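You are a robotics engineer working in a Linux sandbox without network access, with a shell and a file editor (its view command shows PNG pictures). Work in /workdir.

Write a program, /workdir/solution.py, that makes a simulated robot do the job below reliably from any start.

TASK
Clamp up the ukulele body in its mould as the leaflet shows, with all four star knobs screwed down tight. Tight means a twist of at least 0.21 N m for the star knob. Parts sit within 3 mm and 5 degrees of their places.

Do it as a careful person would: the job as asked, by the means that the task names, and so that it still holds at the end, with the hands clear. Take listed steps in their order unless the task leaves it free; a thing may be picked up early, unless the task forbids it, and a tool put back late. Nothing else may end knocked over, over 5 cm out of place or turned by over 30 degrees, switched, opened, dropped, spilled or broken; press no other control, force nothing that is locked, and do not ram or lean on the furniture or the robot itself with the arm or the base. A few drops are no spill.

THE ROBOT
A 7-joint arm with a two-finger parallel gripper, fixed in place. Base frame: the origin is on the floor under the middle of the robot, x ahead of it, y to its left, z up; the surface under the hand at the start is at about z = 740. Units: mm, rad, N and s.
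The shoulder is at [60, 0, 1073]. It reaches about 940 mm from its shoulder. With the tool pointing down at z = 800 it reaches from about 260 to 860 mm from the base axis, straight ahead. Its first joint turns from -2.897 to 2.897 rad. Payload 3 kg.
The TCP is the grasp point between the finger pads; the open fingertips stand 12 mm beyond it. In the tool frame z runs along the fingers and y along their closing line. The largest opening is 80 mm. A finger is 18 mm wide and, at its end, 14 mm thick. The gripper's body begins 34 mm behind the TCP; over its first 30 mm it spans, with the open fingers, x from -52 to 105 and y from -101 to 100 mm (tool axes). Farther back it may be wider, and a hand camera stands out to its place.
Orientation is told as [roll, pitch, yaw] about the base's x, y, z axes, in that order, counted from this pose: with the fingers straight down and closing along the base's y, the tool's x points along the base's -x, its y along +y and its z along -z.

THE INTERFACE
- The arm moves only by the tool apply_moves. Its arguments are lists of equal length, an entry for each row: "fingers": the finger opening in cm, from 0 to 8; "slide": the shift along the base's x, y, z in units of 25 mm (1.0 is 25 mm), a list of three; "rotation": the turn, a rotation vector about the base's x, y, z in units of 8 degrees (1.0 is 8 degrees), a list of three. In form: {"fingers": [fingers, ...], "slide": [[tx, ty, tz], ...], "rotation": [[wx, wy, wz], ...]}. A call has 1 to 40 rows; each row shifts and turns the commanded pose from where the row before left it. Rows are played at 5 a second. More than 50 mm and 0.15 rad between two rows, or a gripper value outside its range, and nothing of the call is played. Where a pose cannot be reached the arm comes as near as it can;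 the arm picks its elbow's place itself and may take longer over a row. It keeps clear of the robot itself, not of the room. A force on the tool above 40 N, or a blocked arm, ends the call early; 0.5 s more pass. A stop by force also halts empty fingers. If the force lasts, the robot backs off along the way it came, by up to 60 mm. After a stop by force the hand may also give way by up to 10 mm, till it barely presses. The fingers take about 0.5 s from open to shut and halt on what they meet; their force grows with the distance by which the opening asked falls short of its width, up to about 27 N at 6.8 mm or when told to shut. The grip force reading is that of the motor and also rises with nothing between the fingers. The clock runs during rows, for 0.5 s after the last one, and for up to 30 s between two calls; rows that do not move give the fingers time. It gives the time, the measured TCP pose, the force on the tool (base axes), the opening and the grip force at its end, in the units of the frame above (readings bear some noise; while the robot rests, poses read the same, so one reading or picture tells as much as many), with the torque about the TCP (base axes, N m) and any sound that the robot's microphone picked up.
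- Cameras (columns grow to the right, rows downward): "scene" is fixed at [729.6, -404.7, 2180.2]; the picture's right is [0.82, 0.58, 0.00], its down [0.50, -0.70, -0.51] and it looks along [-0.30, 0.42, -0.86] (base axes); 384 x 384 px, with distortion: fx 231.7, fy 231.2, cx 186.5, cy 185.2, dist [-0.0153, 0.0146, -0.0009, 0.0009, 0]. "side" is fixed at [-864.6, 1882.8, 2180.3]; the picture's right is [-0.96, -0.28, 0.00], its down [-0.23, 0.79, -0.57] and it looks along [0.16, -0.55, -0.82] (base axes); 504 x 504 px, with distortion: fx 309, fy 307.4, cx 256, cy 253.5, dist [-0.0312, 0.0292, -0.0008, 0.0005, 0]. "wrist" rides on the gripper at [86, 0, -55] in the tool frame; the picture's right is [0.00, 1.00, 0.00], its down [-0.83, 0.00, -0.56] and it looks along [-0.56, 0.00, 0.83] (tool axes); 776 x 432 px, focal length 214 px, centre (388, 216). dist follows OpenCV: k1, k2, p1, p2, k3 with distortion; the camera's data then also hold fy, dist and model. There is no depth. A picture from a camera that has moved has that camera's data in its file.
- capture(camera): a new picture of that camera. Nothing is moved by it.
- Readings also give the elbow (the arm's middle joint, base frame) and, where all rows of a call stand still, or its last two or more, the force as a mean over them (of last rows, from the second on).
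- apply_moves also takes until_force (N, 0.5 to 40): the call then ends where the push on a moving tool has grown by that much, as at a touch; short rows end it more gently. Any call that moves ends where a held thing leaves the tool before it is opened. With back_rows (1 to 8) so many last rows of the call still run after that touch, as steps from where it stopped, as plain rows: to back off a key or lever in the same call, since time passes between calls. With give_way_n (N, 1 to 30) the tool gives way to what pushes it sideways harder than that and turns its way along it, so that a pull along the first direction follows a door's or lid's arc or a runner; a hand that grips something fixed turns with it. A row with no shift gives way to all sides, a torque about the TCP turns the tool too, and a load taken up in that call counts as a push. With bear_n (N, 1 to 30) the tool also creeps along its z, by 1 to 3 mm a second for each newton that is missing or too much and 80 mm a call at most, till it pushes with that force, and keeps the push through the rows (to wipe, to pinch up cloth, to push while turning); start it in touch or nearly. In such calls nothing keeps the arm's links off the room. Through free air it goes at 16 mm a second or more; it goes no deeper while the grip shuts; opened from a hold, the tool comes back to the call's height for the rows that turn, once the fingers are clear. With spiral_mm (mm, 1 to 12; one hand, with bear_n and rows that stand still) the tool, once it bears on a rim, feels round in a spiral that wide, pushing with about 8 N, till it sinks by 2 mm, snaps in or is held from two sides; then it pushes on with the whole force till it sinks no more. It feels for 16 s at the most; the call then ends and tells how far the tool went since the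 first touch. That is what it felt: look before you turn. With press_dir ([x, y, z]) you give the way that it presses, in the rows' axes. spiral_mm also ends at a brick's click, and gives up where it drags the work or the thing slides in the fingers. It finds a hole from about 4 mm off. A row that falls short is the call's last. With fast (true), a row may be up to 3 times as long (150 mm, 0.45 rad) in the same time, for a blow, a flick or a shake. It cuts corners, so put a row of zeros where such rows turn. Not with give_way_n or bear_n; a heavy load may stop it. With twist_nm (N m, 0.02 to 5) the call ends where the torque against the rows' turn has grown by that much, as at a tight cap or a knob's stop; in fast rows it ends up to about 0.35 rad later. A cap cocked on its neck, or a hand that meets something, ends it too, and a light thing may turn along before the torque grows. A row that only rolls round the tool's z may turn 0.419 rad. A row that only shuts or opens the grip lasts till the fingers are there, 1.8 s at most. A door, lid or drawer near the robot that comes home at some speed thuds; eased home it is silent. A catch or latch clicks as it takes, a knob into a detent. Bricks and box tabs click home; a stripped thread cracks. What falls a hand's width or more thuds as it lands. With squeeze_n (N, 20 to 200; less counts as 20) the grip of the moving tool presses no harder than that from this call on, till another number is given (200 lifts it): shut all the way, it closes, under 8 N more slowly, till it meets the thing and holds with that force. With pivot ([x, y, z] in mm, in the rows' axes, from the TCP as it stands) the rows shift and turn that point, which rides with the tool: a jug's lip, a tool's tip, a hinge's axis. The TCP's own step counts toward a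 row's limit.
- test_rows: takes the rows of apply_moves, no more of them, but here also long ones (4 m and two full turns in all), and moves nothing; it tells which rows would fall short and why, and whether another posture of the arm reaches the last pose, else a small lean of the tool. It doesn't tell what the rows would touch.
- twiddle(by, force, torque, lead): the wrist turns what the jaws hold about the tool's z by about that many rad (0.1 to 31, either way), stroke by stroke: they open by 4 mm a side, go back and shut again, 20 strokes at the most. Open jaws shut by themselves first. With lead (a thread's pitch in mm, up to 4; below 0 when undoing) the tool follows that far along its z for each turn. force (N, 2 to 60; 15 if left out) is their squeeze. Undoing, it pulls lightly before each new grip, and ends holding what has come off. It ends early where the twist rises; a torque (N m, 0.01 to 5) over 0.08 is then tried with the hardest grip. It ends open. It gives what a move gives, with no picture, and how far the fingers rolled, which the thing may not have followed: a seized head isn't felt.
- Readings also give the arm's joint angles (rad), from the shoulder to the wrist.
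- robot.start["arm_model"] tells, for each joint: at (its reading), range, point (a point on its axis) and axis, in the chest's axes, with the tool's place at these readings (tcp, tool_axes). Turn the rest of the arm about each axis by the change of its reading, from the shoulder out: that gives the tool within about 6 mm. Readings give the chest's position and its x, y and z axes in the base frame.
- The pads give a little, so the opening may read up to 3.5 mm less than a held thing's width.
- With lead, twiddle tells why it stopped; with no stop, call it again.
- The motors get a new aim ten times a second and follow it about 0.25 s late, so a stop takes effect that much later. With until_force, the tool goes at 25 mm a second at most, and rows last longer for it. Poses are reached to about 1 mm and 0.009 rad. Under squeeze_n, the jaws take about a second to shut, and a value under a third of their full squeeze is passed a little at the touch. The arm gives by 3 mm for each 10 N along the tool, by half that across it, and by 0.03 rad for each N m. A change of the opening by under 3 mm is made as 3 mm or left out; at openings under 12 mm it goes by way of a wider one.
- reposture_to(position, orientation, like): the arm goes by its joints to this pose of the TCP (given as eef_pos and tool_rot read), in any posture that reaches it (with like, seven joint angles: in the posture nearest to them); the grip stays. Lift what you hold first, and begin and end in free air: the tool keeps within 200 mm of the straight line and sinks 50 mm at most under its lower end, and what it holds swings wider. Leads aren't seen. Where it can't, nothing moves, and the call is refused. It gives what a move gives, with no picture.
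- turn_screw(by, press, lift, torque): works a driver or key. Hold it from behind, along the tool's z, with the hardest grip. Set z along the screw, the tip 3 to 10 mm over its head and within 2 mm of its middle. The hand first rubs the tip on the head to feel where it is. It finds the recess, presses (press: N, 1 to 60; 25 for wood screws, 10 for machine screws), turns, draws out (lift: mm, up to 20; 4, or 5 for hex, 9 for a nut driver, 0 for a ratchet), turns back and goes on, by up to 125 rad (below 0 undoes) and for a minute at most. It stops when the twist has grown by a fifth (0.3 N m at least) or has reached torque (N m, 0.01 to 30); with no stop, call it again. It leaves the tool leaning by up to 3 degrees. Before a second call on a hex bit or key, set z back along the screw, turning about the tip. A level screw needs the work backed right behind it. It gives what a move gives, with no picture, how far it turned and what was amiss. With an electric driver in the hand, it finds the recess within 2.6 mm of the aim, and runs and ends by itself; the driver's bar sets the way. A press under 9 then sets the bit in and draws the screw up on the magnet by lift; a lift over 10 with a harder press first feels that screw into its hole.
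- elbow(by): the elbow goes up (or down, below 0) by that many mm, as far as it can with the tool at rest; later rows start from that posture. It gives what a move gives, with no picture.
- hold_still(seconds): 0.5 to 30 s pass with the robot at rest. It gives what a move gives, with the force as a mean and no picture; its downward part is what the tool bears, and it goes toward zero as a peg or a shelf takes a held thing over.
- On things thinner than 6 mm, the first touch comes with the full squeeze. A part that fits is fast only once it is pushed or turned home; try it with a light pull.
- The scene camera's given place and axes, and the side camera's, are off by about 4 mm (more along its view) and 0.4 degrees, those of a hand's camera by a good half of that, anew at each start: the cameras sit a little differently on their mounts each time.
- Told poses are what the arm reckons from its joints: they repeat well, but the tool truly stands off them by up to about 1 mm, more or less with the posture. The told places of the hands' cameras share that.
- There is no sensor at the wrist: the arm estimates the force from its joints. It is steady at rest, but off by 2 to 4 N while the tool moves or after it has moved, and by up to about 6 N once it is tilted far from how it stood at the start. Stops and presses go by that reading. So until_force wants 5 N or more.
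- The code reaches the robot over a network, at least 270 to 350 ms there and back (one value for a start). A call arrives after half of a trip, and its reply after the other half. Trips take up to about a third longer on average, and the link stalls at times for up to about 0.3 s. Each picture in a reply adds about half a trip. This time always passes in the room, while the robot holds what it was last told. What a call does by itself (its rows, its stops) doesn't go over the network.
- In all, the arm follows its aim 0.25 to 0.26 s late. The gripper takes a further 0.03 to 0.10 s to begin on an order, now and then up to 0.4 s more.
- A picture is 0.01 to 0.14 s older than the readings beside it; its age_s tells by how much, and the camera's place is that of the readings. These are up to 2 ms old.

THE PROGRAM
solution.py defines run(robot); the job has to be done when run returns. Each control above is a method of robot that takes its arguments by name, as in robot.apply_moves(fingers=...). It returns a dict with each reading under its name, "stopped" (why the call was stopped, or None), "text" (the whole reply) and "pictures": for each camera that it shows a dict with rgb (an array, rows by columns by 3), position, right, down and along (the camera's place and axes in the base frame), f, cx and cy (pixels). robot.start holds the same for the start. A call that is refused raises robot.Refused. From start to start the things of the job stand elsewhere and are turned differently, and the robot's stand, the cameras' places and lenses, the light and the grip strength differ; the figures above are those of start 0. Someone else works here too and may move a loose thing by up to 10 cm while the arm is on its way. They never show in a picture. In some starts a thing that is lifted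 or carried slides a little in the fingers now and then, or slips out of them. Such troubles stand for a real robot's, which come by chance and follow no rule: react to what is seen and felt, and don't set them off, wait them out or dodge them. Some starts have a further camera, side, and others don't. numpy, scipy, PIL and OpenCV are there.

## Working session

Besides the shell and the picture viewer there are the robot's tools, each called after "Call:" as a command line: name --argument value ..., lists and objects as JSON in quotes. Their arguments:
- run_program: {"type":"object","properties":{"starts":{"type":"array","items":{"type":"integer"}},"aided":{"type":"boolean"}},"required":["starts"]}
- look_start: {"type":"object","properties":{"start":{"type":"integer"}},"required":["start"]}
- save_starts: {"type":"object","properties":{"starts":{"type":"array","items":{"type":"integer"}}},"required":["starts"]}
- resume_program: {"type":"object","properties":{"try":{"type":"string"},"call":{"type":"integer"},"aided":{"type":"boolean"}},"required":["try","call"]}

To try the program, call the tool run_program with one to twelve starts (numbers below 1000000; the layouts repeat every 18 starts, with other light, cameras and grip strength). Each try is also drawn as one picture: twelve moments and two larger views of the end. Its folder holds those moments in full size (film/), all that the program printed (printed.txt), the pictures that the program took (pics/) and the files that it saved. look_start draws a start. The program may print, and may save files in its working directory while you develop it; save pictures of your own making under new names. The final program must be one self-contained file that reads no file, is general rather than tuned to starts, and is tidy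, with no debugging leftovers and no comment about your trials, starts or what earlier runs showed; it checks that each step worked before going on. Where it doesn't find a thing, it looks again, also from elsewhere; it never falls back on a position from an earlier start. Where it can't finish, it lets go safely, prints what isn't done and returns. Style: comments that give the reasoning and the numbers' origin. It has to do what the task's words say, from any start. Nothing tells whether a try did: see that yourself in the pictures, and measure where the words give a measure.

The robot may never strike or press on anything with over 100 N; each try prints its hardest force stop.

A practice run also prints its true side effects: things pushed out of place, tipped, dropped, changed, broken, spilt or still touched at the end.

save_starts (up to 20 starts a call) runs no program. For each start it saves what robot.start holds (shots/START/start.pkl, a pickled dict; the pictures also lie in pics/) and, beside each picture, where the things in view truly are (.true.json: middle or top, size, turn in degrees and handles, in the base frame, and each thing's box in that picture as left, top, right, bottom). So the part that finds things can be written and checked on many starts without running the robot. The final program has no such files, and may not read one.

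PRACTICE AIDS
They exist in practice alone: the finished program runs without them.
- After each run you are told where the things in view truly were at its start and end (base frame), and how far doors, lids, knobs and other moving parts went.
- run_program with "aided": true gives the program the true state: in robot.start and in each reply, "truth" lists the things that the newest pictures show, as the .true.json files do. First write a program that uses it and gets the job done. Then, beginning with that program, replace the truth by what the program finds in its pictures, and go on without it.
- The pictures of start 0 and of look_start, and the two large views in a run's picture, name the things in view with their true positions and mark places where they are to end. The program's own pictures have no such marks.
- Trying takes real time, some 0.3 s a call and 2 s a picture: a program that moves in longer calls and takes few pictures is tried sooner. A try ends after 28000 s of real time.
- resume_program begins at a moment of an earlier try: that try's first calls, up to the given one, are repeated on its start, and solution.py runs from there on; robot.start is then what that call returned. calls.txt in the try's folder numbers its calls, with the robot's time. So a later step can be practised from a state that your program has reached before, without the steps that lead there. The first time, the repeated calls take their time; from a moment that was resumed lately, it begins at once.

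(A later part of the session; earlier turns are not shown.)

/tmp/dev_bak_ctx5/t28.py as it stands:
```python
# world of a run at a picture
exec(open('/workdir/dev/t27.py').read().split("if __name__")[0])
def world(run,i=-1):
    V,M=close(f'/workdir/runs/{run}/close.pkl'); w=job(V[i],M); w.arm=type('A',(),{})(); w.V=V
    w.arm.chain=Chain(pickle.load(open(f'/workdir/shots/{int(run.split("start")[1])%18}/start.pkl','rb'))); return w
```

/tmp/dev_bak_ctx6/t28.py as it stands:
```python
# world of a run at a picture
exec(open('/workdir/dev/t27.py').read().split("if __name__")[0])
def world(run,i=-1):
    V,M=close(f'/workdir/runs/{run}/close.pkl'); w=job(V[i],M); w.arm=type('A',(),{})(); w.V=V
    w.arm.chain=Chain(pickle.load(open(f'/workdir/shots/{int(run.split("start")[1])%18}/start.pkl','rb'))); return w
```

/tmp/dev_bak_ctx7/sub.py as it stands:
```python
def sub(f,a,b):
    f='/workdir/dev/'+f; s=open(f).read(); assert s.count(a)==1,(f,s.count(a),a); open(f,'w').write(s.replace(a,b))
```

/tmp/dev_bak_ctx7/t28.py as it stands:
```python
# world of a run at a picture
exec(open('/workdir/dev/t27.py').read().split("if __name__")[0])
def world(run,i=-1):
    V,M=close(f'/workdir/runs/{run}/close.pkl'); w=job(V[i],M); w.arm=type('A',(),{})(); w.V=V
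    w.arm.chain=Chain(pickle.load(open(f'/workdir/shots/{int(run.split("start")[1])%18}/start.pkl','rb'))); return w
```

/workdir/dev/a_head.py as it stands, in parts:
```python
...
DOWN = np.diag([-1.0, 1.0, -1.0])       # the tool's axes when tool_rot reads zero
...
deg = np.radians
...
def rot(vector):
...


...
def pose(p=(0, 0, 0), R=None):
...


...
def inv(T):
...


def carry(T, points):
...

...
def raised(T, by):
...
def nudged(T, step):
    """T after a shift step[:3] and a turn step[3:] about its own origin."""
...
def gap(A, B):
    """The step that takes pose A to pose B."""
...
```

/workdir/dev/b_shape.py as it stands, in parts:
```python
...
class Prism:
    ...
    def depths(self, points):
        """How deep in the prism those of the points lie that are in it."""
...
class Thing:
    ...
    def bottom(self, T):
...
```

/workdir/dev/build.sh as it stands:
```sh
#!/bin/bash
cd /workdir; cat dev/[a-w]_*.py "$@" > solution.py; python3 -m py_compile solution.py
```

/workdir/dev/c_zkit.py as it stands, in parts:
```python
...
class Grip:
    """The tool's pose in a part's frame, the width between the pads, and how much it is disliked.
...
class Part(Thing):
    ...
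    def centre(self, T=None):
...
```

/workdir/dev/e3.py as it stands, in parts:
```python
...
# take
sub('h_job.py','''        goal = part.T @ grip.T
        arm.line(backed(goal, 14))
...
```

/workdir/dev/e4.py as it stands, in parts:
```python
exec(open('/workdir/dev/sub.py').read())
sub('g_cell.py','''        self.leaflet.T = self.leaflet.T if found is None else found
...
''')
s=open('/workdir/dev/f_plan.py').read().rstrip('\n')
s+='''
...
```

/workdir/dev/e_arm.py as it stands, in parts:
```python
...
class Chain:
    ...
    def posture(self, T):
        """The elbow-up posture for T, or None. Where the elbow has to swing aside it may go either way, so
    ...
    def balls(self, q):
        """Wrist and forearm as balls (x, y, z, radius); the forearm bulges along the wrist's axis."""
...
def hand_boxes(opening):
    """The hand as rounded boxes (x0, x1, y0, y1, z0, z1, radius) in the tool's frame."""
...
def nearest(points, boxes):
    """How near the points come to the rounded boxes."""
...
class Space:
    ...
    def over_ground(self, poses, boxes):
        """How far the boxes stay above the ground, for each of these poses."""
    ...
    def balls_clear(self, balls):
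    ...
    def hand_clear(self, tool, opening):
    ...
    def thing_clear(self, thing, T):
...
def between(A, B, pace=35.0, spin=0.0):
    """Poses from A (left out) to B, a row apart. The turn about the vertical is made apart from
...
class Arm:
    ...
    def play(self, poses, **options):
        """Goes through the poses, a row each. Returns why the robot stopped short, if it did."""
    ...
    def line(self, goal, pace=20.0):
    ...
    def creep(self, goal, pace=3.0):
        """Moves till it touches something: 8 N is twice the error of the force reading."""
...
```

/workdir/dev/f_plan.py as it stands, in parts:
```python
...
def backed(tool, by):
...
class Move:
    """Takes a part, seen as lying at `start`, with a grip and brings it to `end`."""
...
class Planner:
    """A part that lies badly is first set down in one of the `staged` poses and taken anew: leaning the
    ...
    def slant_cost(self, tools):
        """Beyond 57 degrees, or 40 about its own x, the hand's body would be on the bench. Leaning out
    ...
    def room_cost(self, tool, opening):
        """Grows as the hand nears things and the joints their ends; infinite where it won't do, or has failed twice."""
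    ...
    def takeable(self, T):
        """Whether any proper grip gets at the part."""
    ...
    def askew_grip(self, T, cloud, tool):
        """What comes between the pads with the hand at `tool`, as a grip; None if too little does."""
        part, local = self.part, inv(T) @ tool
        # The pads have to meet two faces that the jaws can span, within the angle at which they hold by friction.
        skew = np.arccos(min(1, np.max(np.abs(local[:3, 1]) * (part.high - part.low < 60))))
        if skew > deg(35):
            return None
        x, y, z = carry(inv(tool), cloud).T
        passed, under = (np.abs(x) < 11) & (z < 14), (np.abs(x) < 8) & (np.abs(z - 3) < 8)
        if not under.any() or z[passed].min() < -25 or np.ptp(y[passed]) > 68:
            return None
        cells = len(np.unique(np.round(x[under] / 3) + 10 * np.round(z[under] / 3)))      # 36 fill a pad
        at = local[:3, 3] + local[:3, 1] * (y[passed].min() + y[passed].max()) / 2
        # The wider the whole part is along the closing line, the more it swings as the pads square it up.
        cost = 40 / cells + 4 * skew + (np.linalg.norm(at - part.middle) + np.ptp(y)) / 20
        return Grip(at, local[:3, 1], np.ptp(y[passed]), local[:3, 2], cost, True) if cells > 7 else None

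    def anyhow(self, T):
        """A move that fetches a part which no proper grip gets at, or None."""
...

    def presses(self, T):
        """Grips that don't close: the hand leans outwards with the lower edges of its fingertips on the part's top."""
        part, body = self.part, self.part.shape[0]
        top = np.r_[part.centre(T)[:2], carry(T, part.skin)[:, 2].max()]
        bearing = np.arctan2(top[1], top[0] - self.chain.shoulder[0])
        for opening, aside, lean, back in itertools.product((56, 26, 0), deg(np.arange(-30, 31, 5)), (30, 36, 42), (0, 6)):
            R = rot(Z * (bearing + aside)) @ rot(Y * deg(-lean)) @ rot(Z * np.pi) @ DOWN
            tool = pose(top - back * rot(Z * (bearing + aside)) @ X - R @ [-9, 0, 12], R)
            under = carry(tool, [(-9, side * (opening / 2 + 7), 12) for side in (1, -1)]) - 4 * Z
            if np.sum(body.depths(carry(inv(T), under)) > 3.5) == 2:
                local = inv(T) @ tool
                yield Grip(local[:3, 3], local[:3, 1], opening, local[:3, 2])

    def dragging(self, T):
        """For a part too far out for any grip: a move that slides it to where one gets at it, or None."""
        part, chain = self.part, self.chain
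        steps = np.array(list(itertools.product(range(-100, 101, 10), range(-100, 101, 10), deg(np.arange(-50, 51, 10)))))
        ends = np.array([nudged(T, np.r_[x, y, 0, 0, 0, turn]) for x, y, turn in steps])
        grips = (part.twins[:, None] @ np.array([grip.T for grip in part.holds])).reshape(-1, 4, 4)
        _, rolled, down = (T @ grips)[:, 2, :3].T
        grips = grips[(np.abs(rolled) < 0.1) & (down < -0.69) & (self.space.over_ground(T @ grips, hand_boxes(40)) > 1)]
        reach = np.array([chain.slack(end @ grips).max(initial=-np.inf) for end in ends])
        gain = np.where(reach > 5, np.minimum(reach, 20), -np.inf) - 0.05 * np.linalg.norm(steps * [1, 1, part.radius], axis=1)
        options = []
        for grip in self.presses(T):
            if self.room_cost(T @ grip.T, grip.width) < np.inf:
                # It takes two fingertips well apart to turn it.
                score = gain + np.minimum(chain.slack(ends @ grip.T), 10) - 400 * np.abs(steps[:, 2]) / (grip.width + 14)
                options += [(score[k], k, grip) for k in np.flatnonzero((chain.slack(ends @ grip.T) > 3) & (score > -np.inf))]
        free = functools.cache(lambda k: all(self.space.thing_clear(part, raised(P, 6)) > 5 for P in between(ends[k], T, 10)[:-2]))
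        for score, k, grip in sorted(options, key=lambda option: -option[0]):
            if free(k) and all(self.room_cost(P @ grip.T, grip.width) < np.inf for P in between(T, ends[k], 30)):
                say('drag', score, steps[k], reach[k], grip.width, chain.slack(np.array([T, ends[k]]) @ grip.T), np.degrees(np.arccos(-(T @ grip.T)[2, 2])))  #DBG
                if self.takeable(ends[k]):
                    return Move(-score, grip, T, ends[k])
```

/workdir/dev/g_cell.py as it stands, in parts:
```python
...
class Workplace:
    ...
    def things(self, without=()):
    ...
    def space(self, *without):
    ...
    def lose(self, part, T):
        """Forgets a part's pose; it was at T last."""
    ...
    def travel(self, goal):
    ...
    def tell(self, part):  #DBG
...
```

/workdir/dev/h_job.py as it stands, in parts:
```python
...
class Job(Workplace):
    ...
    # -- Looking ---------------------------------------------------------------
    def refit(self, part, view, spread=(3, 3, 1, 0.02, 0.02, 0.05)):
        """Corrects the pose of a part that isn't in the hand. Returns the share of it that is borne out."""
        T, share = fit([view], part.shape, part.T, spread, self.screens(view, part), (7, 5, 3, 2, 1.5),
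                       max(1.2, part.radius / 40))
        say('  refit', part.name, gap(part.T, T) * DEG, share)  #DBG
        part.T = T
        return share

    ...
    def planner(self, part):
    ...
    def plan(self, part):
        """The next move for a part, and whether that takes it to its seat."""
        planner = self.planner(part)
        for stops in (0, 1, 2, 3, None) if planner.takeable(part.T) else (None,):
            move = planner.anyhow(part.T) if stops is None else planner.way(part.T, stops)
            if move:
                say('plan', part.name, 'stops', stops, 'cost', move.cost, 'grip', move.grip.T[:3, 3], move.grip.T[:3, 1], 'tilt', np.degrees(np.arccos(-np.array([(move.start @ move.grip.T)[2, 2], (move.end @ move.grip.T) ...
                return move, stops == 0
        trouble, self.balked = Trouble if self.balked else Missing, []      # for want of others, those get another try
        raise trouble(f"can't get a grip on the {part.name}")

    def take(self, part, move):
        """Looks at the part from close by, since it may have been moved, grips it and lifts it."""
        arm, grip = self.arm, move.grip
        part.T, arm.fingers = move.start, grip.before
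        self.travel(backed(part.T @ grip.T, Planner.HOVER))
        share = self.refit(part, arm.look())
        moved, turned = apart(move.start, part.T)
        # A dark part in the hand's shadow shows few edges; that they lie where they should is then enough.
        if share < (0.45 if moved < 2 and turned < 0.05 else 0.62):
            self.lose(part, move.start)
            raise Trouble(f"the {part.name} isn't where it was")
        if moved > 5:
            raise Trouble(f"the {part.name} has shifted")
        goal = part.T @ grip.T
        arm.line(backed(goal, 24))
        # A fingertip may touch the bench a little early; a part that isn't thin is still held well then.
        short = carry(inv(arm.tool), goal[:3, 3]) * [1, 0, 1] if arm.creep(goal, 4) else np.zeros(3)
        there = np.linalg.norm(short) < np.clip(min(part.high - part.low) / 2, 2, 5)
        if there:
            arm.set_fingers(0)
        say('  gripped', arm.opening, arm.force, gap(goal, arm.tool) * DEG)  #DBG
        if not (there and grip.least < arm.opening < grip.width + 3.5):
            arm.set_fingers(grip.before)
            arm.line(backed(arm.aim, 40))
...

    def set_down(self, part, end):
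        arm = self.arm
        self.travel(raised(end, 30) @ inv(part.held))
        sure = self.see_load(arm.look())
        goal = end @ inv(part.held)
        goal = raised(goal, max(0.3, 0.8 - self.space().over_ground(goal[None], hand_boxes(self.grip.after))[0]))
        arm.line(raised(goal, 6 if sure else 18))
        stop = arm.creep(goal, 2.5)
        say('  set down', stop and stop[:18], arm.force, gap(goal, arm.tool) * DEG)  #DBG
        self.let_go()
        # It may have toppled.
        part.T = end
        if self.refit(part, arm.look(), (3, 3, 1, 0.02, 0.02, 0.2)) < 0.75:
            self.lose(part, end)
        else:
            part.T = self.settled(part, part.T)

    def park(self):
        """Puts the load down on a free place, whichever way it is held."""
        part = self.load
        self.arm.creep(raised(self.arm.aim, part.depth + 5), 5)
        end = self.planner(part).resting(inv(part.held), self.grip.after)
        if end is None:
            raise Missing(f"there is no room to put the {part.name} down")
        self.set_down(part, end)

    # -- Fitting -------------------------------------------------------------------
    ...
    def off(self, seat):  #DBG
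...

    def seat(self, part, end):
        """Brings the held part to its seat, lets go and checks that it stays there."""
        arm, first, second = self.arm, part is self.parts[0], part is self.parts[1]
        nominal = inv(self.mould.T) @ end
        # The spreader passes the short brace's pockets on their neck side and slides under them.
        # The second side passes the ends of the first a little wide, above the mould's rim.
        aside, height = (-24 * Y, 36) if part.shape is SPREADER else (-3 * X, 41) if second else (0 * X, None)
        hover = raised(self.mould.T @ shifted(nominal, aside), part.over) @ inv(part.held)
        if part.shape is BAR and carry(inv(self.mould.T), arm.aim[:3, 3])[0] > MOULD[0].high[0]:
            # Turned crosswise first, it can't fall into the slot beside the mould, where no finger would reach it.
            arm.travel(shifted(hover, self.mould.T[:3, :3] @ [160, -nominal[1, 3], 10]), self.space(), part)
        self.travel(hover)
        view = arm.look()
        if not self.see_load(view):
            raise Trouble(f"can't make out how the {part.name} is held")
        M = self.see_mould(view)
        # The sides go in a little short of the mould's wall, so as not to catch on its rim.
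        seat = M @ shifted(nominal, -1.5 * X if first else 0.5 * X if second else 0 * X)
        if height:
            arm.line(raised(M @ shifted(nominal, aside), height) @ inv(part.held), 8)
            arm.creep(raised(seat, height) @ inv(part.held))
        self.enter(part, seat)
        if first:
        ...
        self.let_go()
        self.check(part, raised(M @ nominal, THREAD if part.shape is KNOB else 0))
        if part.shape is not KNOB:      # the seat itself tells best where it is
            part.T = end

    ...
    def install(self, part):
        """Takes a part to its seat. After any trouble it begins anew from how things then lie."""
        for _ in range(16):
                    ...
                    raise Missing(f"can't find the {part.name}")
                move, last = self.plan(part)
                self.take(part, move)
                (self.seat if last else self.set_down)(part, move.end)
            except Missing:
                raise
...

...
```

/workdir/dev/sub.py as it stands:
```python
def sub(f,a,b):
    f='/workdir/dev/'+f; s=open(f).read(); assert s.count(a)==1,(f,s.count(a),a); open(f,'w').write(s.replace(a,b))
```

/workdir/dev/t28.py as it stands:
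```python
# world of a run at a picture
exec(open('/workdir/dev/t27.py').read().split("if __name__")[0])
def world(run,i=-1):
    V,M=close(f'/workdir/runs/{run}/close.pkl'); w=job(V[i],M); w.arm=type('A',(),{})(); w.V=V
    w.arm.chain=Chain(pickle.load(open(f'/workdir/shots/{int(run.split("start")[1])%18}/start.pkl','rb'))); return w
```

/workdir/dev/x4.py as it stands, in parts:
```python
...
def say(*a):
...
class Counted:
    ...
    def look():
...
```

```bash
cd /workdir; cat > dev/e5.py <<'E'
s=open('/workdir/dev/f_plan.py').read()
s=s[:s.index('    def presses(self, T):')]
s+='''    def presses(self, T):
        """Grips that don't close: the hand leans outwards with the lower edges of its fingertips on the part's top."""
        part = self.part
        top = np.r_[part.centre(T)[:2], carry(T, part.skin)[:, 2].max()]
        bearing = np.arctan2(top[1], top[0] - self.chain.shoulder[0])
        long = np.linalg.svd(carry(T, part.skin)[:, :2] - top[:2], full_matrices=False)[2][0]
        for opening, along, aside, lean in itertools.product((56, 26, 13, 0), range(-32, 33, 8), deg(np.arange(-20, 21, 5)), (34, 42)):
            R = rot(Z * (bearing + aside)) @ rot(Y * deg(-lean)) @ rot(Z * np.pi) @ DOWN
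            tool = pose(top + along * np.r_[long, 0] - R @ [-9, 0, 12], R)
            under = carry(tool, [(-9, side * (opening / 2 + 7), 12) for side in (1, -1)]) - 3 * Z
            if np.sum(part.shape[0].depths(carry(inv(T), under)) > 2.5) == 2 and self.room_cost(tool, opening) < np.inf:
                local = inv(T) @ tool
                yield Grip(local[:3, 3], local[:3, 1], opening, local[:3, 2])

    def dragging(self, T):
        """For a part too far out for any grip: a move that slides it to where one gets at it, or None."""
        part, chain = self.part, self.chain
        steps = np.array(list(itertools.product(range(-100, 101, 10), range(-100, 101, 10), deg(np.arange(-60, 61, 5)))))
        ends = np.array([nudged(T, np.r_[x, y, 0, 0, 0, turn]) for x, y, turn in steps])
        grips = (part.twins[:, None] @ np.array([grip.T for grip in part.holds])).reshape(-1, 4, 4)
        tools = T @ grips
        grips = grips[(np.abs(tools[:, 2, 1]) < 0.1) & (tools[:, 2, 2] < -0.69) & (tools[:, 2, 3] > part.bottom(T) + 14)]
        reach = np.array([chain.slack(end @ grips).max(initial=-np.inf) for end in ends])
        gain = np.minimum(reach, 20) - 0.05 * np.linalg.norm(steps * [1, 1, part.radius], axis=1)
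        options = []
        for grip in self.presses(T):
            # The further apart the fingertips, the better they turn it.
            slack = chain.slack(ends @ grip.T)
            score = gain + np.minimum(slack, 10) - 200 * np.abs(steps[:, 2]) / (grip.width + 14)
            options += [(score[k], k, grip) for k in np.flatnonzero((slack > 3) & (reach > 3))]

        @functools.cache
        def serves(k):
            way = between(ends[k], T, 10)[:-2]
            return all(self.space.thing_clear(part, raised(P, 6)) > 2 for P in [ends[k]] + way) and self.takeable(ends[k])

        for score, k, grip in sorted(options, key=lambda option: -option[0]):
            if serves(k) and all(self.room_cost(P @ grip.T, grip.width) < np.inf for P in between(T, ends[k], 30)[::-1]):
                say('drag', score, steps[k], reach[k], grip.width, grip.T[:3, 3], chain.slack(np.array([T, ends[k]]) @ grip.T), np.degrees(np.arccos(-(T @ grip.T)[2, 2])))  #DBG
                return Move(-score, grip, T, ends[k])


'''
open('/workdir/dev/f_plan.py','w').write(s)
E
python3 dev/e5.py; cat > dev/t49.py <<'E'
exec(open('/workdir/dev/t28.py').read())
w=world('029_start13',35); p=w.parts[4]; w.parts[3].T=w.mould.T@w.parts[3].seat; w.parts[3].done=True
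pl=w.planner(p); t=time.time()
m=pl.dragging(p.T); print(time.time()-t)
if m: print(inv(w.mould.T)@m.end, inv(w.mould.T)@m.start@m.grip.T)
E
timeout 550 python3 dev/t49.py; grep -n "tail block\|neck block" runs/029_start13/log.txt | grep -v "refit\|review" | head -20 | cut -c1-160
```

```text
45.98033428192139
3:[10 c30 64s] found neck block 0.92 at [ 157.  -245.8  777.2] up [-0.  0.  1.] x [ 0.92  0.39 -0.  ]
5:[10 c30 64s] found tail block 0.87 at [ 221.8 -147.8  777.2] up [-0.  0.  1.] x [ 0.86  0.51 -0.  ]
41:[28 c101 224s] plan neck block stops 0 cost 2.18 grip [ 0.  -4.5 26.5] [1. 0. 0.] tilt [0. 0.]
51:[32 c120 239s] == neck block 0.9 0.93 [ 0.06 -0.22 -0.27  0.01  0.    0.11] [-0.62  0.7  -1.09  0.8   1.77  1.59]
52:[32 c120 240s] plan tail block stops 0 cost 2.45 grip [ 0.  -4.5 26.5] [-1. -0. -0.] tilt [0. 0.]
62:[36 c139 255s] == tail block 0.94 0.94 [-0.09 -0.48  0.91 -0.02 -0.02 -0.12] [-0.08 -1.84  2.88  0.58 -0.16 -0.76]
```

```bash
cd /workdir; cat > dev/t52.py <<'E'
exec(open('/workdir/dev/t28.py').read())
w=world('029_start13',35); p=part=w.parts[4]; w.parts[3].T=w.mould.T@w.parts[3].seat; w.parts[3].done=True
pl=w.planner(p); T=p.T; chain=pl.chain
P=list(pl.presses(T)); print(len(P))
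for x,y,turn in ((20,70,-50),(20,80,-50),(20,60,-45),(15,80,-45),(25,80,-55)):
    e=nudged(T,np.r_[x,y,0,0,0,deg(turn)]); print(x,y,turn,'clear',min(pl.space.thing_clear(p,raised(Q,6)) for Q in [e]+between(e,T,10)[:-2]),pl.takeable(e))
    for k in np.argsort([-chain.slack(e@g.T) for g in P])[:4]:
        g=P[k]; print('  ',g.width,g.T[:3,3],g.T[:3,1],chain.slack(np.array([T,e])@g.T),[round(float(pl.room_cost(Q@g.T,g.width)),1) for Q in between(T,e,30)],pl.space.hand_clear(e@g.T,g.width))
E
python3 dev/t52.py
```

```text
152
20 70 -50 clear 4.296727063792516 True
   26 [-24.02  24.24  -1.34] [-1.    0.    0.01] [ 5.42 -0.6 ] [1.3, 1.2, 1.2, 1.4, 1.4, 1.5, 1.8, inf] -2.761328815220021
   13 [-24.02  24.24  -1.34] [-1.    0.    0.01] [ 5.42 -0.6 ] [1.3, 1.2, 1.2, 1.4, 1.4, 1.5, 1.8, inf] -2.761328815220021
   0 [-24.02  24.24  -1.34] [-1.    0.    0.01] [ 5.42 -0.6 ] [1.3, 1.2, 1.2, 1.4, 1.4, 1.5, 1.8, inf] -2.761328815220021
   0 [-31.9   24.24  -1.34] [-1.    0.   -0.07] [ 4.89 -1.57] [1.3, 1.2, 1.2, 1.3, 1.3, 1.4, 2.0, inf] -1.6617449129831559
20 80 -50 clear 4.249255187602008 True
   26 [-24.02  24.24  -1.34] [-1.    0.    0.01] [5.42 1.14] [1.2, 1.2, 1.3, 1.4, 1.4, 1.4, 4.6, inf] -3.155369158542914
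   13 [-24.02  24.24  -1.34] [-1.    0.    0.01] [5.42 1.14] [1.2, 1.2, 1.3, 1.4, 1.4, 1.4, 4.6, inf] -3.155369158542914
   0 [-24.02  24.24  -1.34] [-1.    0.    0.01] [5.42 1.14] [1.2, 1.2, 1.3, 1.4, 1.4, 1.4, 4.6, inf] -3.155369158542914
   0 [-31.9   24.24  -1.34] [-1.    0.   -0.07] [4.89 0.12] [1.2, 1.2, 1.2, 1.3, 1.3, 1.3, inf, inf] -2.0471991279384065
20 60 -45 clear 5.734400203724808 False
   26 [-24.02  24.24  -1.34] [-1.    0.    0.01] [5.42 2.61] [1.3, 1.2, 1.3, 1.4, 1.5, 1.5, 3.1] 2.6416682004765226
   13 [-24.02  24.24  -1.34] [-1.    0.    0.01] [5.42 2.61] [1.3, 1.2, 1.3, 1.4, 1.5, 1.5, 3.1] 2.6416682004765226
   0 [-24.02  24.24  -1.34] [-1.    0.    0.01] [5.42 2.61] [1.3, 1.2, 1.3, 1.4, 1.5, 1.5, 3.1] 2.6416682004765226
   0 [-31.9   24.24  -1.34] [-1.    0.   -0.07] [4.89 2.13] [1.3, 1.2, 1.2, 1.3, 1.4, 1.5, inf] 3.1684789495968175
15 80 -45 clear 1.885707590031724 True
   26 [-24.02  24.24  -1.34] [-1.    0.    0.01] [ 5.42 11.26] [1.2, 1.2, 1.3, 1.4, 1.4, 1.4, inf] 6.4398077422885525
   13 [-24.02  24.24  -1.34] [-1.    0.    0.01] [ 5.42 11.26] [1.2, 1.2, 1.3, 1.4, 1.4, 1.3, inf] 6.4398077422885525
   0 [-24.02  24.24  -1.34] [-1.    0.    0.01] [ 5.42 11.26] [1.2, 1.2, 1.3, 1.4, 1.4, 1.3, inf] 6.4398077422885525
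   0 [-31.9   24.24  -1.34] [-1.    0.   -0.07] [ 4.89 10.7 ] [1.2, 1.1, 1.2, 1.3, 1.3, 1.3, inf] 7.012548515882589
25 80 -55 clear 5.980267154331248 True
   26 [-24.02  24.24  -1.34] [-1.    0.    0.01] [  5.42 -10.13] [1.2, 1.2, 1.3, 1.4, 1.5, 1.7, inf, inf] -5.0
   13 [-24.02  24.24  -1.34] [-1.    0.    0.01] [  5.42 -10.13] [1.2, 1.2, 1.3, 1.4, 1.5, 1.7, inf, inf] -5.0
   0 [-24.02  24.24  -1.34] [-1.    0.    0.01] [  5.42 -10.13] [1.2, 1.2, 1.3, 1.4, 1.5, 1.7, inf, inf] -5.0
   0 [-31.9   24.24  -1.34] [-1.    0.   -0.07] [  4.89 -11.62] [1.2, 1.2, 1.2, 1.3, 1.4, 1.7, inf, inf] -5.0
```

```bash
cd /workdir; cat > dev/e6.py <<'E'
exec(open('/workdir/dev/sub.py').read())
s=open('/workdir/dev/f_plan.py').read()
s=s[:s.index('    def dragging(self, T):')]
s+='''    def dragging(self, T):
        """For a part too far out for any grip: a move that slides it towards where one gets at it, or None."""
        part, chain = self.part, self.chain
        steps = np.array(list(itertools.product(range(-100, 101, 10), range(-100, 101, 10), deg(np.arange(-40, 41, 5)))))
        ends = np.array([nudged(T, np.r_[x, y, 0, 0, 0, turn]) for x, y, turn in steps])
        grips = (part.twins[:, None] @ np.array([grip.T for grip in part.holds])).reshape(-1, 4, 4)
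        tools = T @ grips
        grips = grips[(np.abs(tools[:, 2, 1]) < 0.1) & (tools[:, 2, 2] < -0.69) & (tools[:, 2, 3] > part.bottom(T) + 14)]
        now, *reach = [min(chain.slack(end @ grips).max(initial=-1000), 30) for end in [T, *ends]]
        gain, options = np.array(reach) - now, []
        for grip in self.presses(T):
            # The longer the way and the further apart the fingertips, the better it turns with them.
            slack, way = chain.slack(ends @ grip.T), np.linalg.norm(steps[:, :2], axis=1)
            score = gain + np.minimum(slack, 10) - 0.1 * way - 200 * np.abs(steps[:, 2]) / (grip.width + 14)
            options += [(score[k], k, grip) for k in np.flatnonzero((slack > 3) & (gain > 10))]

        @functools.cache
        def free(k):
            return all(self.space.thing_clear(part, raised(P, 6)) > 3 for P in [ends[k]] + between(ends[k], T, 10)[:-2])

        for score, k, grip in sorted(options, key=lambda option: -option[0]):
            if (free(k) and self.space.hand_clear(ends[k] @ grip.T, grip.width) > 8
                    and all(self.room_cost(P @ grip.T, grip.width) < np.inf for P in between(T, ends[k], 30)[::-1])):
                say('drag', score, steps[k], now, reach[k], grip.width, grip.T[:3, 3], chain.slack(np.array([T, ends[k]]) @ grip.T), np.degrees(np.arccos(-(T @ grip.T)[2, 2])))  #DBG
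                return Move(-score, grip, T, ends[k])


'''
open('/workdir/dev/f_plan.py','w').write(s)
E
python3 dev/e6.py; cat > dev/t49.py <<'E'
exec(open('/workdir/dev/t28.py').read())
w=world('029_start13',35); p=w.parts[4]; w.parts[3].T=w.mould.T@w.parts[3].seat; w.parts[3].done=True
pl=w.planner(p); t=time.time()
for _ in range(3):
    m=pl.dragging(p.T); print(time.time()-t)
    if not m: break
    p.T=m.end; print(w.tell(p),pl.takeable(p.T))
    if pl.takeable(p.T): break
E
timeout 550 python3 dev/t49.py
```

```text
drag 81.6449504849272 [ 0.   50.    0.52] -84.0762188928727 -4.813274529954015 26 [ 8.55 24.24 -1.22] [ 4.79 26.33] 42.000000000000064
25.88899278640747
at [ 266.8 -269.9  749.3] up [ 0.  1. -0.] x [-0.25  0.97  0.  ] False
drag 40.927609804367535 [10.    0.    0.35] -4.813274529954015 29.700008240331044 13 [23.51 24.28  0.57] [24.07 21.43] 34.000000000000114
30.721400260925293
at [ 276.8 -269.9  749.3] up [0. 1. 0.] x [-0.57  0.82  0.  ] False
33.26792931556702
```

```bash
cd /workdir; sed -i 's/(tools\[:, 2, 2\] < -0.69)/(tools[:, 2, 2] < -0.79)/' dev/f_plan.py; timeout 550 python3 dev/t49.py
```

```text
drag 78.63101739799149 [ 0.   70.    0.52] -84.0762188928727 -5.827207616889723 26 [-15.45  24.24  -1.22] [ 3.57 19.98] 42.000000000000064
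25.87619709968567
at [ 266.8 -249.9  749.3] up [ 0.  1. -0.] x [-0.25  0.97  0.  ] False
drag 39.47885846961477 [10.   30.    0.35] -5.827207616889723 29.39960147881095 13 [-8.48 24.28  0.58] [14.16 10.35] 34.0000000000001
30.486305475234985
at [ 276.7 -219.9  749.3] up [0. 1. 0.] x [-0.57  0.82  0.  ] False
33.21217107772827
```

```bash
cd /workdir; cat > dev/t52.py <<'E'
exec(open('/workdir/dev/t28.py').read())
w=world('029_start13',35); p=part=w.parts[4]; w.parts[3].T=w.mould.T@w.parts[3].seat; w.parts[3].done=True
pl=w.planner(p); T=p.T; chain=pl.chain
grips = (part.twins[:, None] @ np.array([grip.T for grip in part.holds])).reshape(-1, 4, 4)
for x,y,turn in ((10,100,50),(10,50,50),(10,50,60)):
    e=nudged(T,np.r_[x,y,0,0,0,deg(turn)]); tools=e@grips; print(x,y,turn,pl.takeable(e))
    s=np.where(pl.slant_cost(tools)<np.inf,chain.slack(tools),-99); s=np.where(pl.space.over_ground(tools,hand_boxes(32))>-3,s,-99)
    for k in np.argsort(-s)[:7]:
        t=tools[k]; print('  ',round(s[k]),(inv(w.mould.T)@t)[:3,3],t[:3,2],t[2,0].round(1),round(pl.space.over_ground(t[None],hand_boxes(32))[0],1),{th.name:round(c,1) for th in w.things([p]) if (c:=nearest(carry(inv(t)@th.T,th.skin),hand_boxes(32)))<3},chain.posture(t) is not None,chain.posture(backed(t,50)) is not None)
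E
python3 dev/t52.py | sed 's/np.float64//g'
```

```text
10 100 50 False
   21 [ 262.01 -198.41  760.72] [ 0.4  -0.58 -0.71] 0.7 3.1 {'b': (2.6), 'l': (1.8), 'clamp bar': (0.0)} True True
   21 [ 262.01 -198.41  760.72] [ 0.4  -0.58 -0.71] 0.7 3.1 {'b': (2.6), 'l': (1.8), 'clamp bar': (0.0)} True True
   21 [ 262.01 -198.41  760.72] [ 0.4  -0.58 -0.71] 0.7 3.1 {'b': (2.6), 'l': (1.8), 'clamp bar': (0.0)} True True
   21 [ 262.01 -198.41  760.72] [ 0.4  -0.58 -0.71] 0.7 3.1 {'b': (2.6), 'l': (1.8), 'clamp bar': (0.0)} True True
   20 [ 262.01 -198.41  756.07] [ 0.4  -0.58 -0.71] 0.7 -1.6 {'b': (0.0), 'l': (-0.4), 'clamp bar': (-2.9)} True True
   20 [ 262.01 -198.41  756.07] [ 0.4  -0.58 -0.71] 0.7 -1.6 {'b': (0.0), 'l': (-0.4), 'clamp bar': (-2.9)} True True
   20 [ 262.01 -198.41  756.07] [ 0.4  -0.58 -0.71] 0.7 -1.6 {'b': (0.0), 'l': (-0.4), 'clamp bar': (-2.9)} True True
10 50 50 False
   13 [ 262.07 -248.41  760.72] [ 0.4  -0.58 -0.71] 0.7 3.1 {'b': (2.4)} True True
   13 [ 262.07 -248.41  760.72] [ 0.4  -0.58 -0.71] 0.7 3.1 {'b': (2.4)} True True
   13 [ 262.07 -248.41  760.72] [ 0.4  -0.58 -0.71] 0.7 3.1 {'b': (2.4)} True True
   13 [ 262.07 -248.41  760.72] [ 0.4  -0.58 -0.71] 0.7 3.1 {'b': (2.4)} True True
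   12 [ 262.07 -248.41  756.07] [ 0.4  -0.58 -0.71] 0.7 -1.6 {'b': (0.0), 'l': (1.1), 'clamp bar': (2.0)} True True
   12 [ 262.07 -248.41  756.07] [ 0.4  -0.58 -0.71] 0.7 -1.6 {'b': (0.0), 'l': (1.1), 'clamp bar': (2.0)} True True
   12 [ 262.07 -248.41  756.07] [ 0.4  -0.58 -0.71] 0.7 -1.6 {'b': (0.0), 'l': (1.1), 'clamp bar': (2.0)} True True
10 50 60 True
   24 [ 258.57 -251.29  760.72] [ 0.49 -0.51 -0.71] 0.7 3.1 {'b': (1.5)} True True
   24 [ 258.57 -251.29  760.72] [ 0.49 -0.51 -0.71] 0.7 3.1 {'b': (1.5)} True True
   24 [ 258.57 -251.29  760.72] [ 0.49 -0.51 -0.71] 0.7 3.1 {'b': (1.5)} True True
   24 [ 258.57 -251.29  760.72] [ 0.49 -0.51 -0.71] 0.7 3.1 {'b': (1.5)} True True
   23 [ 258.57 -251.29  756.07] [ 0.49 -0.51 -0.71] 0.7 -1.6 {'b': (0.0)} True True
   23 [ 258.57 -251.29  756.07] [ 0.49 -0.51 -0.71] 0.7 -1.6 {'b': (0.0)} True True
   23 [ 258.57 -251.29  756.07] [ 0.49 -0.51 -0.71] 0.7 -1.6 {'b': (0.0)} True True
```

```bash
cd /workdir; cat >> dev/t52.py <<'E'
e=nudged(T,np.r_[10,50,0,0,0,deg(50)]); tools=e@grips
s=np.where(pl.slant_cost(tools)<np.inf,chain.slack(tools),-99); s=np.where(pl.space.over_ground(tools,hand_boxes(32))>.8,s,-99)
t=tools[s.argmax()]; q=chain.posture(t); print('XX',pl.room_cost(t,32),q,pl.space.balls_clear(chain.balls(q)),[pl.space.hand_clear(backed(t,b),32) for b in (0,12,28,50)],carry(inv(w.mould.T),chain.balls(q)[:,:3]))
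E
python3 dev/t52.py | sed -n '/XX/,$p'
```

```text
XX inf [-0.15  1.38 -0.16  0.8  -0.83  0.55 -1.67] 1.9961790189468545 [np.float64(2.3647217899942743), np.float64(2.398739745989971), np.float64(12.97106841282232), 20.0] [[ 103.5  -172.08  900.9 ]
 [  83.17 -130.61  855.17]
 [ 123.84 -213.56  946.63]
 [  16.24 -122.01  896.39]
 [  47.52 -185.82  966.74]
 [ -48.69 -133.48  966.07]
 [-138.21 -110.78 1004.41]]
```

```bash
cd /workdir; cat > dev/e7.py <<'E'
exec(open('/workdir/dev/sub.py').read())
sub('f_plan.py','''            return all(self.space.thing_clear(part, raised(P, 6)) > 3 for P in [ends[k]] + between(ends[k], T, 10)[:-2])
''','''            """Whether the way is free, and the end isn't a place that is in reach but hemmed in."""
            return (all(self.space.thing_clear(part, raised(P, 6)) > 3 for P in [ends[k]] + between(ends[k], T, 10)[:-2])
                    and (reach[k] < 3 or self.takeable(ends[k])))
''')
sub('h_job.py','''        """The next move for a part, and whether that takes it to its seat."""
        planner = self.planner(part)
        for stops in (0, 1, 2, 3, None) if planner.takeable(part.T) else (None,):
            move = planner.anyhow(part.T) if stops is None else planner.way(part.T, stops)
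            if move:
                say('plan', part.name, 'stops', stops, ''','''        """The next move for a part, and the steps that make it."""
        planner = self.planner(part)
        ways = [(functools.partial(planner.way, stops=stops), (self.take, self.set_down if stops else self.seat))
                for stops in range(4 * planner.takeable(part.T))]
        for way, steps in ways + [(planner.anyhow, (self.take, self.set_down)), (planner.dragging, (self.drag,))]:
            move = way(part.T)
            if move:
                say('plan', part.name, 'stops', getattr(way, 'keywords', {}).get('stops', getattr(way, '__name__', '')), ''')
sub('h_job.py','return move, stops == 0','return move, steps')
sub('h_job.py','''    def take(self, part, move):
        """Looks at the part from close by, since it may have been moved, grips it and lifts it."""
        arm, grip = self.arm, move.grip
        part.T, arm.fingers = move.start, grip.before
        self.travel(backed(part.T @ grip.T, Planner.HOVER))
        share = self.refit(part, arm.look())
''','''    def approach(self, part, move):
        """Looks at the part from close by, since it may have been moved. Returns the hand's pose for the grip."""
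        part.T = move.start
        self.travel(backed(part.T @ move.grip.T, Planner.HOVER))
        share = self.refit(part, self.arm.look())
''')
sub('h_job.py','''        goal = part.T @ grip.T
        arm.line(backed(goal, 24))
''','''        return part.T @ move.grip.T

    def drag(self, part, move):
        """Slides a part under the fingertips. 2.5 mm past the touch the arm presses with about 10 N."""
        arm = self.arm
        arm.fingers = move.grip.width
        goal = self.approach(part, move)
        arm.line(raised(goal, 8))
        if arm.creep(raised(goal, -5), 2):
            say('  touch', gap(goal, arm.tool) * DEG)  #DBG
            pressed = raised(arm.aim, -2.5)
            arm.play([pressed] * 3)  #DBG
            say('  pressed', arm.force, gap(goal, arm.tool) * DEG)  #DBG
            arm.play([pressed] * 2 + between(pressed, move.end @ inv(move.start) @ pressed, 4))
            say('  dragged', arm.force, gap(move.end @ move.grip.T, arm.tool) * DEG, arm.joints)  #DBG
        arm.play(between(arm.aim, raised(arm.aim, 10), 5))
        arm.line(backed(arm.aim, 40))
        say('  expected', carry(inv(self.mould.T), part.centre(move.end)), (inv(self.mould.T) @ move.end)[:3, 0])  #DBG
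        self.lose(part, move.end)

    def take(self, part, move):
        """Grips a part and lifts it."""
        arm, grip = self.arm, move.grip
        arm.fingers = grip.before
        goal = self.approach(part, move)
        arm.line(backed(goal, 24))
''')
sub('h_job.py','''    def set_down(self, part, end):
        arm = self.arm
''','''    def set_down(self, part, move):
        arm, end = self.arm, move.end
''')
sub('h_job.py','''        self.set_down(part, end)
''','''        self.set_down(part, Move(0, self.grip, None, end))
''')
sub('h_job.py','''    def seat(self, part, end):''','''    def seat(self, part, move):''')
sub('h_job.py','''nominal = inv(self.mould.T) @ end''','''nominal = inv(self.mould.T) @ move.end''')
sub('h_job.py','''tells best where it is
            part.T = end''','''tells best where it is
            part.T = move.end''')
sub('h_job.py','''                move, last = self.plan(part)
                self.take(part, move)
                (self.seat if last else self.set_down)(part, move.end)
''','''                move, steps = self.plan(part)
                for step in steps:
                    step(part, move)
''')
E
python3 dev/e7.py; timeout 500 python3 dev/t49.py; python3 dev/mkstate.py 029_start13 36 4; cat > dev/x10.py <<'E'

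def assemble(w):
    w.parts[3].T=w.mould.T@w.parts[3].seat
    w.install(w.parts[4])
Job.assemble=assemble
E
dev/build.sh dev/x4.py dev/xs.py dev/x10.py
```

```text
drag 78.63101739799149 [ 0.   70.    0.52] -84.0762188928727 -5.827207616889723 26 [-15.45  24.24  -1.22] [ 3.57 19.98] 42.000000000000064
14.143276453018188
at [ 266.8 -249.9  749.3] up [ 0.  1. -0.] x [-0.25  0.97  0.  ] False
drag 34.11667996847647 [ 10.   -30.     0.44] -5.827207616889723 27.685068768877727 0 [15.43 24.28  0.48] [22.17 13.99] 34.0000000000001
37.86824107170105
at [ 276.8 -279.9  749.3] up [0. 1. 0.] x [-0.64  0.77  0.  ] True
call 139
```

Call:
resume_program --try "029_start13" --call 139

```text
start 13: the program ran to its end; ended at 621 s after 97 calls; force stops 0; side effects: none; picture: runs/030_start13/film.png
truly, at the start (base frame, mm): bent side middle [627.0, -322.0, 778.0], turned 180.0 degrees; bent side middle [627.0, -208.0, 778.0], turned 180.0 degrees; neck block middle [785.0, -226.0, 778.0], turned -68.0 degrees; tail block middle [850.0, -128.0, 778.0], turned 120.0 degrees; waist spreader middle [894.0, -300.0, 749.0], turned -99.0 degrees; medium brace middle [775.0, -408.0, 766.0], turned -90.0 degrees; short brace middle [775.0, -325.0, 766.0], turned 0.0 degrees; long brace middle [595.0, -408.0, 766.0], turned -90.0 degrees; soundboard middle [660.0, 288.0, 768.0], turned 0.0 degrees; clamp bar middle [785.0, 20.0, 787.0], turned 0.0 degrees; clamp bar middle [837.0, 20.0, 787.0], turned 0.0 degrees; thick washer middle [570.0, 402.0, 764.0], turned -90.0 degrees; thick washer middle [640.0, 402.0, 764.0], turned -90.0 degrees; thick washer middle [710.0, 402.0, 764.0], turned -90.0 degrees; star knob middle [489.0, 501.0, 749.0], turned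 -85.0 degrees; star knob middle [474.0, 478.0, 755.0], turned -112.0 degrees
truly, at the end (base frame, mm): bent side middle [671.0, 20.0, 787.0], turned -90.0 degrees; bent side middle [587.0, 20.0, 787.0], turned -90.0 degrees; neck block middle [629.0, -80.0, 787.0], turned -89.0 degrees; tail block middle [628.0, 124.0, 787.0], turned -91.0 degrees; waist spreader middle [960.0, -225.0, 749.0], turned -135.0 degrees; medium brace middle [775.0, -408.0, 766.0], turned -90.0 degrees; short brace middle [775.0, -325.0, 766.0], turned 0.0 degrees; long brace middle [595.0, -408.0, 766.0], turned -90.0 degrees; soundboard middle [660.0, 288.0, 768.0], turned 0.0 degrees; clamp bar middle [785.0, 20.0, 787.0], turned 0.0 degrees; clamp bar middle [837.0, 20.0, 787.0], turned 0.0 degrees; star knob middle [489.0, 501.0, 749.0], turned -85.0 degrees; star knob middle [474.0, 478.0, 755.0], turned -112.0 degrees; star knob middle [552.0, 496.0, 749.0], turned -177.0 degrees; star knob middle [780.0, 498.0, 753.0], turned -11.0 degrees; mould leaflet middle [1027.0, 31.0, 873.0], turned -88.0 degrees
4])
    ~~~~~~~~~^^^^^^^^^^^^
  File "solution.py", line 1891, in install
    move, steps = self.plan(part)
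                  ~~~~~~~~~^^^^^^
  File "solution.py", line 1709, in plan
    raise trouble(f"can't get a grip on the {part.name}")
<run_path>.Missing: can't get a grip on the waist spreader
```

```bash
cd /workdir; grep -v "guesses" runs/030_start13/log.txt | cut -c1-200 | head -60
```

```text
[0 c139 103s] drag 78.63 [ 0.   70.    0.52] -84.08 -5.83 26 [-15.45  24.24  -1.22] [ 3.57 19.98] 42.0
[0 c139 103s] plan waist spreader stops dragging cost -78.63 grip [-15.45  24.24  -1.22] [-0.91  0.   -0.41] tilt [42. 42.]
[1 c142 107s]   refit waist spreader [-1.23  0.67 -0.25  0.86  0.05 -0.03] 0.97
[1 c144 108s]    STOP apply_moves stopped in row 7: the force on the tool changed by as much as was asked; the commanded pose now lies on the row's line, as far along as the tool got [888.0, -315.3, 7
[1 c144 108s]   touch [ 0.08 -0.57  1.03 -0.03  0.15  0.09]
[1 c145 108s]   pressed [-1.1  1.5  3.4] [ 0.68 -0.57  1.13 -0.13  0.09  0.06]
[1 c146 110s]   dragged [0.2 1.2 5.9] [ 1.38 -1.04  0.46  0.37  0.4  -0.05] [-0.52  1.42  0.39  0.88 -0.57  0.2  -3.04]
[1 c148 111s]   expected [ 266.77 -249.88  749.3 ] [-0.25  0.97  0.  ]
[1 c148 111s] hunt waist spreader 0 [ 266.77 -249.88  752.7 ]
[1 c148 112s]   hop [-0.59  1.09  0.36  1.28 -0.61  0.13 -2.93] [-0.34  0.92  0.1   1.32 -0.13  0.61  0.07] 8.75
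[1 c150 113s]   hopped [ 0.01 -0.   -0.01  0.    0.01 -0.   -0.01] [-0.02 -0.1  -0.08 -0.17 -0.19  0.11]
[4 c159 117s]   review short brace [ 0.14  0.14  0.37 -0.05  0.16  0.05] 0.81
[4 c159 124s] found waist spreader 0.92 at [ 276.  -251.3  749.3] up [ 0.  1. -0.] x [-0.07  1.    0.  ]
[4 c159 127s] plan waist spreader stops anyhow cost 9.94 grip [26.38 18.94 -6.08] [-0.06 -0.35 -0.93] tilt [22. 22.]
[4 c159 127s]   hop [-0.25  1.3   0.05  0.51 -0.09  1.24  0.46] [-0.3   1.04  0.09  1.09 -0.12  0.63 -1.86] 5.44
[4 c161 130s]   hopped [-0.01  0.    0.01  0.   -0.02 -0.    0.01] [-0.16 -0.06 -0.5  -0.02 -0.12 -0.16]
[5 c164 131s]   refit waist spreader [-0.15  0.38 -1.41  1.38 -1.29  0.43] 0.84
[5 c167 133s]   gripped 0.0 [-0.5  0.3  6.8] [ 1.02 -0.02  3.34  0.43 -0.05 -0.15]
[5 c169 133s] TROUBLE the fingers didn't get hold of the waist spreader 31.0 [ 252.07 -222.71  804.6 ] 0] | joints allow a turn about the tool's z of: [4.363, -1.92] | chest position: [0.1, -0.2, 1073
[5 c169 133s] hunt waist spreader 0 [ 275.86 -250.9   752.7 ]
[8 c178 139s]   review short brace [ 0.08 -0.14  0.08 -0.05 -0.05  0.02] 0.92
[8 c178 148s] found waist spreader 0.88 at [ 289.4 -251.   749.3] up [ 0.  1. -0.] x [-0.13  0.99  0.  ]
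[8 c178 151s] plan waist spreader stops anyhow cost 13.54 grip [15.56 19.3  -9.72] [-0.35 -0.38 -0.86] tilt [30. 30.]
[8 c178 152s]   hop [ 0.15  1.23 -0.58  0.88  0.23  0.92  1.03] [-0.32  1.05  0.09  1.18 -0.15  0.38 -2.19] 28.6
[8 c180 155s]   hopped [-0.03  0.    0.04 -0.   -0.07  0.01  0.04] [ 0.16 -0.16  0.3  -0.07  0.05 -0.13]
[9 c183 157s]   refit waist spreader [-0.27  0.39 -1.42  1.59 -0.79 -0.13] 0.89
[9 c186 158s]   gripped 0.0 [-3.1  0.9  4.8] [ 0.95  0.78  3.39  0.05 -0.24 -0.15]
[9 c188 158s] TROUBLE the fingers didn't get hold of the waist spreader 33.0 [ 257.58 -231.9   801.9 ] ] | joints allow a turn about the tool's z of: [4.712, -1.745] | chest position: [0.1, -0.2, 1073
[9 c188 158s] hunt waist spreader 0 [ 289.16 -250.58  752.7 ]
[12 c197 171s] found waist spreader 0.89 at [ 304.5 -247.5  749.3] up [ 0.  1. -0.] x [-0.38  0.93  0.  ]
[12 c197 175s] plan waist spreader stops anyhow cost 12.51 grip [42.48 18.25 -6.01] [-0.31 -0.32 -0.9 ] tilt [30. 30.]
[12 c197 175s]   hop [ 0.08  1.32 -0.56  0.69  0.21  1.    1.04] [-0.29  1.05  0.09  1.19 -0.16  0.38 -2.35] 33.71
[12 c199 179s]   hopped [-0.02  0.01  0.03 -0.01 -0.05  0.    0.02] [ 0.5  -0.15  0.4  -0.12 -0.12  0.2 ]
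[13 c202 180s]   refit waist spreader [-0.59  0.35  1.73  0.07 -6.62 -0.54] 0.73
[13 c204 181s]    STOP apply_moves stopped in row 5: the arm was blocked; the commanded pose is now the measured one [901.9, -191.2, 778.9] [-1.6, -0.5, -1.4]
[13 c204 181s]   gripped 38.0 [-1.6 -0.5 -1.4] [-6.48 -0.67 12.16  0.2   0.29  0.23]
[13 c206 182s] TROUBLE the fingers didn't get hold of the waist spreader 38.0 [ 251.75 -206.01  812.3 ]  turn about the tool's z of: [5.061, -1.745] | chest position: [0.1, -0.2, 1073.1] | chest axes:
[13 c206 182s] hunt waist spreader 0 [ 303.87 -247.15  752.7 ]
[16 c215 196s] found waist spreader 0.89 at [ 305.6 -247.6  749.3] up [ 0.  1. -0.] x [-0.38  0.92  0.  ]
[16 c215 198s] plan waist spreader stops anyhow cost 12.52 grip [42.5  18.25 -6.  ] [-0.31 -0.32 -0.9 ] tilt [30. 30.]
[16 c215 199s]   hop [ 0.08  1.09 -0.43  1.14  0.27  0.61  0.4 ] [-0.29  1.05  0.09  1.19 -0.16  0.38 -2.35] 18.93
[16 c217 202s]   hopped [-0.03  0.01  0.04 -0.01 -0.06  0.    0.03] [ 0.24 -0.31 -0.1   0.08 -0.12 -0.05]
[17 c220 203s]   refit waist spreader [-0.71  0.49 -0.94  0.85 -0.63 -0.16] 0.91
[17 c223 205s]   gripped 0.0 [-1.1 -0.5  1.8] [ 0.18 -0.66  0.88 -0.17  0.02  0.07]
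[17 c225 206s] TROUBLE the fingers didn't get hold of the waist spreader 38.0 [ 264.35 -206.99  801.6 ]  turn about the tool's z of: [4.887, -1.571] | chest position: [0.1, -0.2, 1073.1] | chest axes:
[17 c225 206s] hunt waist spreader 0 [ 304.9  -247.12  752.7 ]
[17 c225 206s]   hop [-0.33  1.07  0.15  1.15 -0.22  0.41 -2.33] [-0.3   1.08  0.09  1.02 -0.1   0.74  0.05] 3.15
[17 c227 208s]   hopped [ 0.02  0.   -0.04 -0.01  0.05  0.01 -0.02] [ 0.3  -0.41  0.22  0.15  0.14  0.05]
[20 c236 222s] found waist spreader 0.87 at [ 332.6 -244.5  749.3] up [0. 1. 0.] x [-0.66  0.75  0.  ]
[20 c236 225s] TROUBLE can't get a grip on the waist spreader 79.9 [ 245.24 -199.52  849.8 ] , 0.604, 0.56] | elbow: [372.0, -41.8, 1160.0] | chest position: [0.1, -0.2, 1073.1] | chest axes: [[1.0, 0
[20 c236 228s] Traceback (most recent call last):
  File "solution.py", line 2072, in run
    try: main(w)
         ~~~~^^^
  File "solution.py", line 2068, in main
    (w.work if STATE is None else w.assemble)(); w.withdraw(100); print('done')
    ~~~~~~~~~~~~~~~~~~~~~~~~~~~~~~~~~~~~~~~~~^^
  File "solution.py", line 2081, in assemble
    w.install(w.parts[4])
    ~~~~~~~~~^^^^^^^^^^^^
```

```bash
cd /workdir; cat > dev/e8.py <<'E'
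exec(open('/workdir/dev/sub.py').read())
sub('f_plan.py','''        # The pads have to meet two faces that the jaws can span, within the angle at which they hold by friction.
        skew = np.arccos(min(1, np.max(np.abs(local[:3, 1]) * (part.high - part.low < 60))))
        if skew > deg(35):
            return None
        x, y, z = carry(inv(tool), cloud).T
        passed, under = (np.abs(x) < 11) & (z < 14), (np.abs(x) < 8) & (np.abs(z - 3) < 8)
        if not under.any() or z[passed].min() < -25 or np.ptp(y[passed]) > 68:
            return None
''','''        # The pads have to meet two faces that the jaws can span, within the angle at which they hold by friction.
        size = part.high - part.low
        square = np.abs(local[:3, 1]) * (size < 60)
        skew = np.arccos(min(1, square.max()))
        if skew > deg(35):
            return None
        x, y, z = carry(inv(tool), cloud).T
        passed, under = (np.abs(x) < 11) & (z < 14), (np.abs(x) < 8) & (np.abs(z - 3) < 8)
        # A pad that doesn't reach some way down its face would only push the part off.
        firm = y[under & (z < 7)]
        if not len(firm) or np.ptp(firm) < 0.88 * size[square.argmax()] or z[passed].min() < -25 or np.ptp(y[passed]) > 68:
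            return None
''')
sub('h_job.py','''        share = self.refit(part, self.arm.look())
''','''        share = self.refit(part, self.arm.look(), (3, 3, 1, 0.004, 0.004, 0.05))
''')
sub('h_job.py','''    def refit(self, part, view, spread=(3, 3, 1, 0.02, 0.02, 0.05)):''','''    def refit(self, part, view, spread):''')
sub('h_job.py','''2.5 mm past the touch the arm presses with about 10 N."""''','''3.5 mm past the touch the stretched arm presses with 5 to 10 N."""''')
sub('h_job.py','pressed = raised(arm.aim, -2.5)','pressed = raised(arm.aim, -3.5)')
E
python3 dev/e8.py; dev/build.sh dev/x4.py dev/xs.py dev/x10.py
```

```text
(no output)
```

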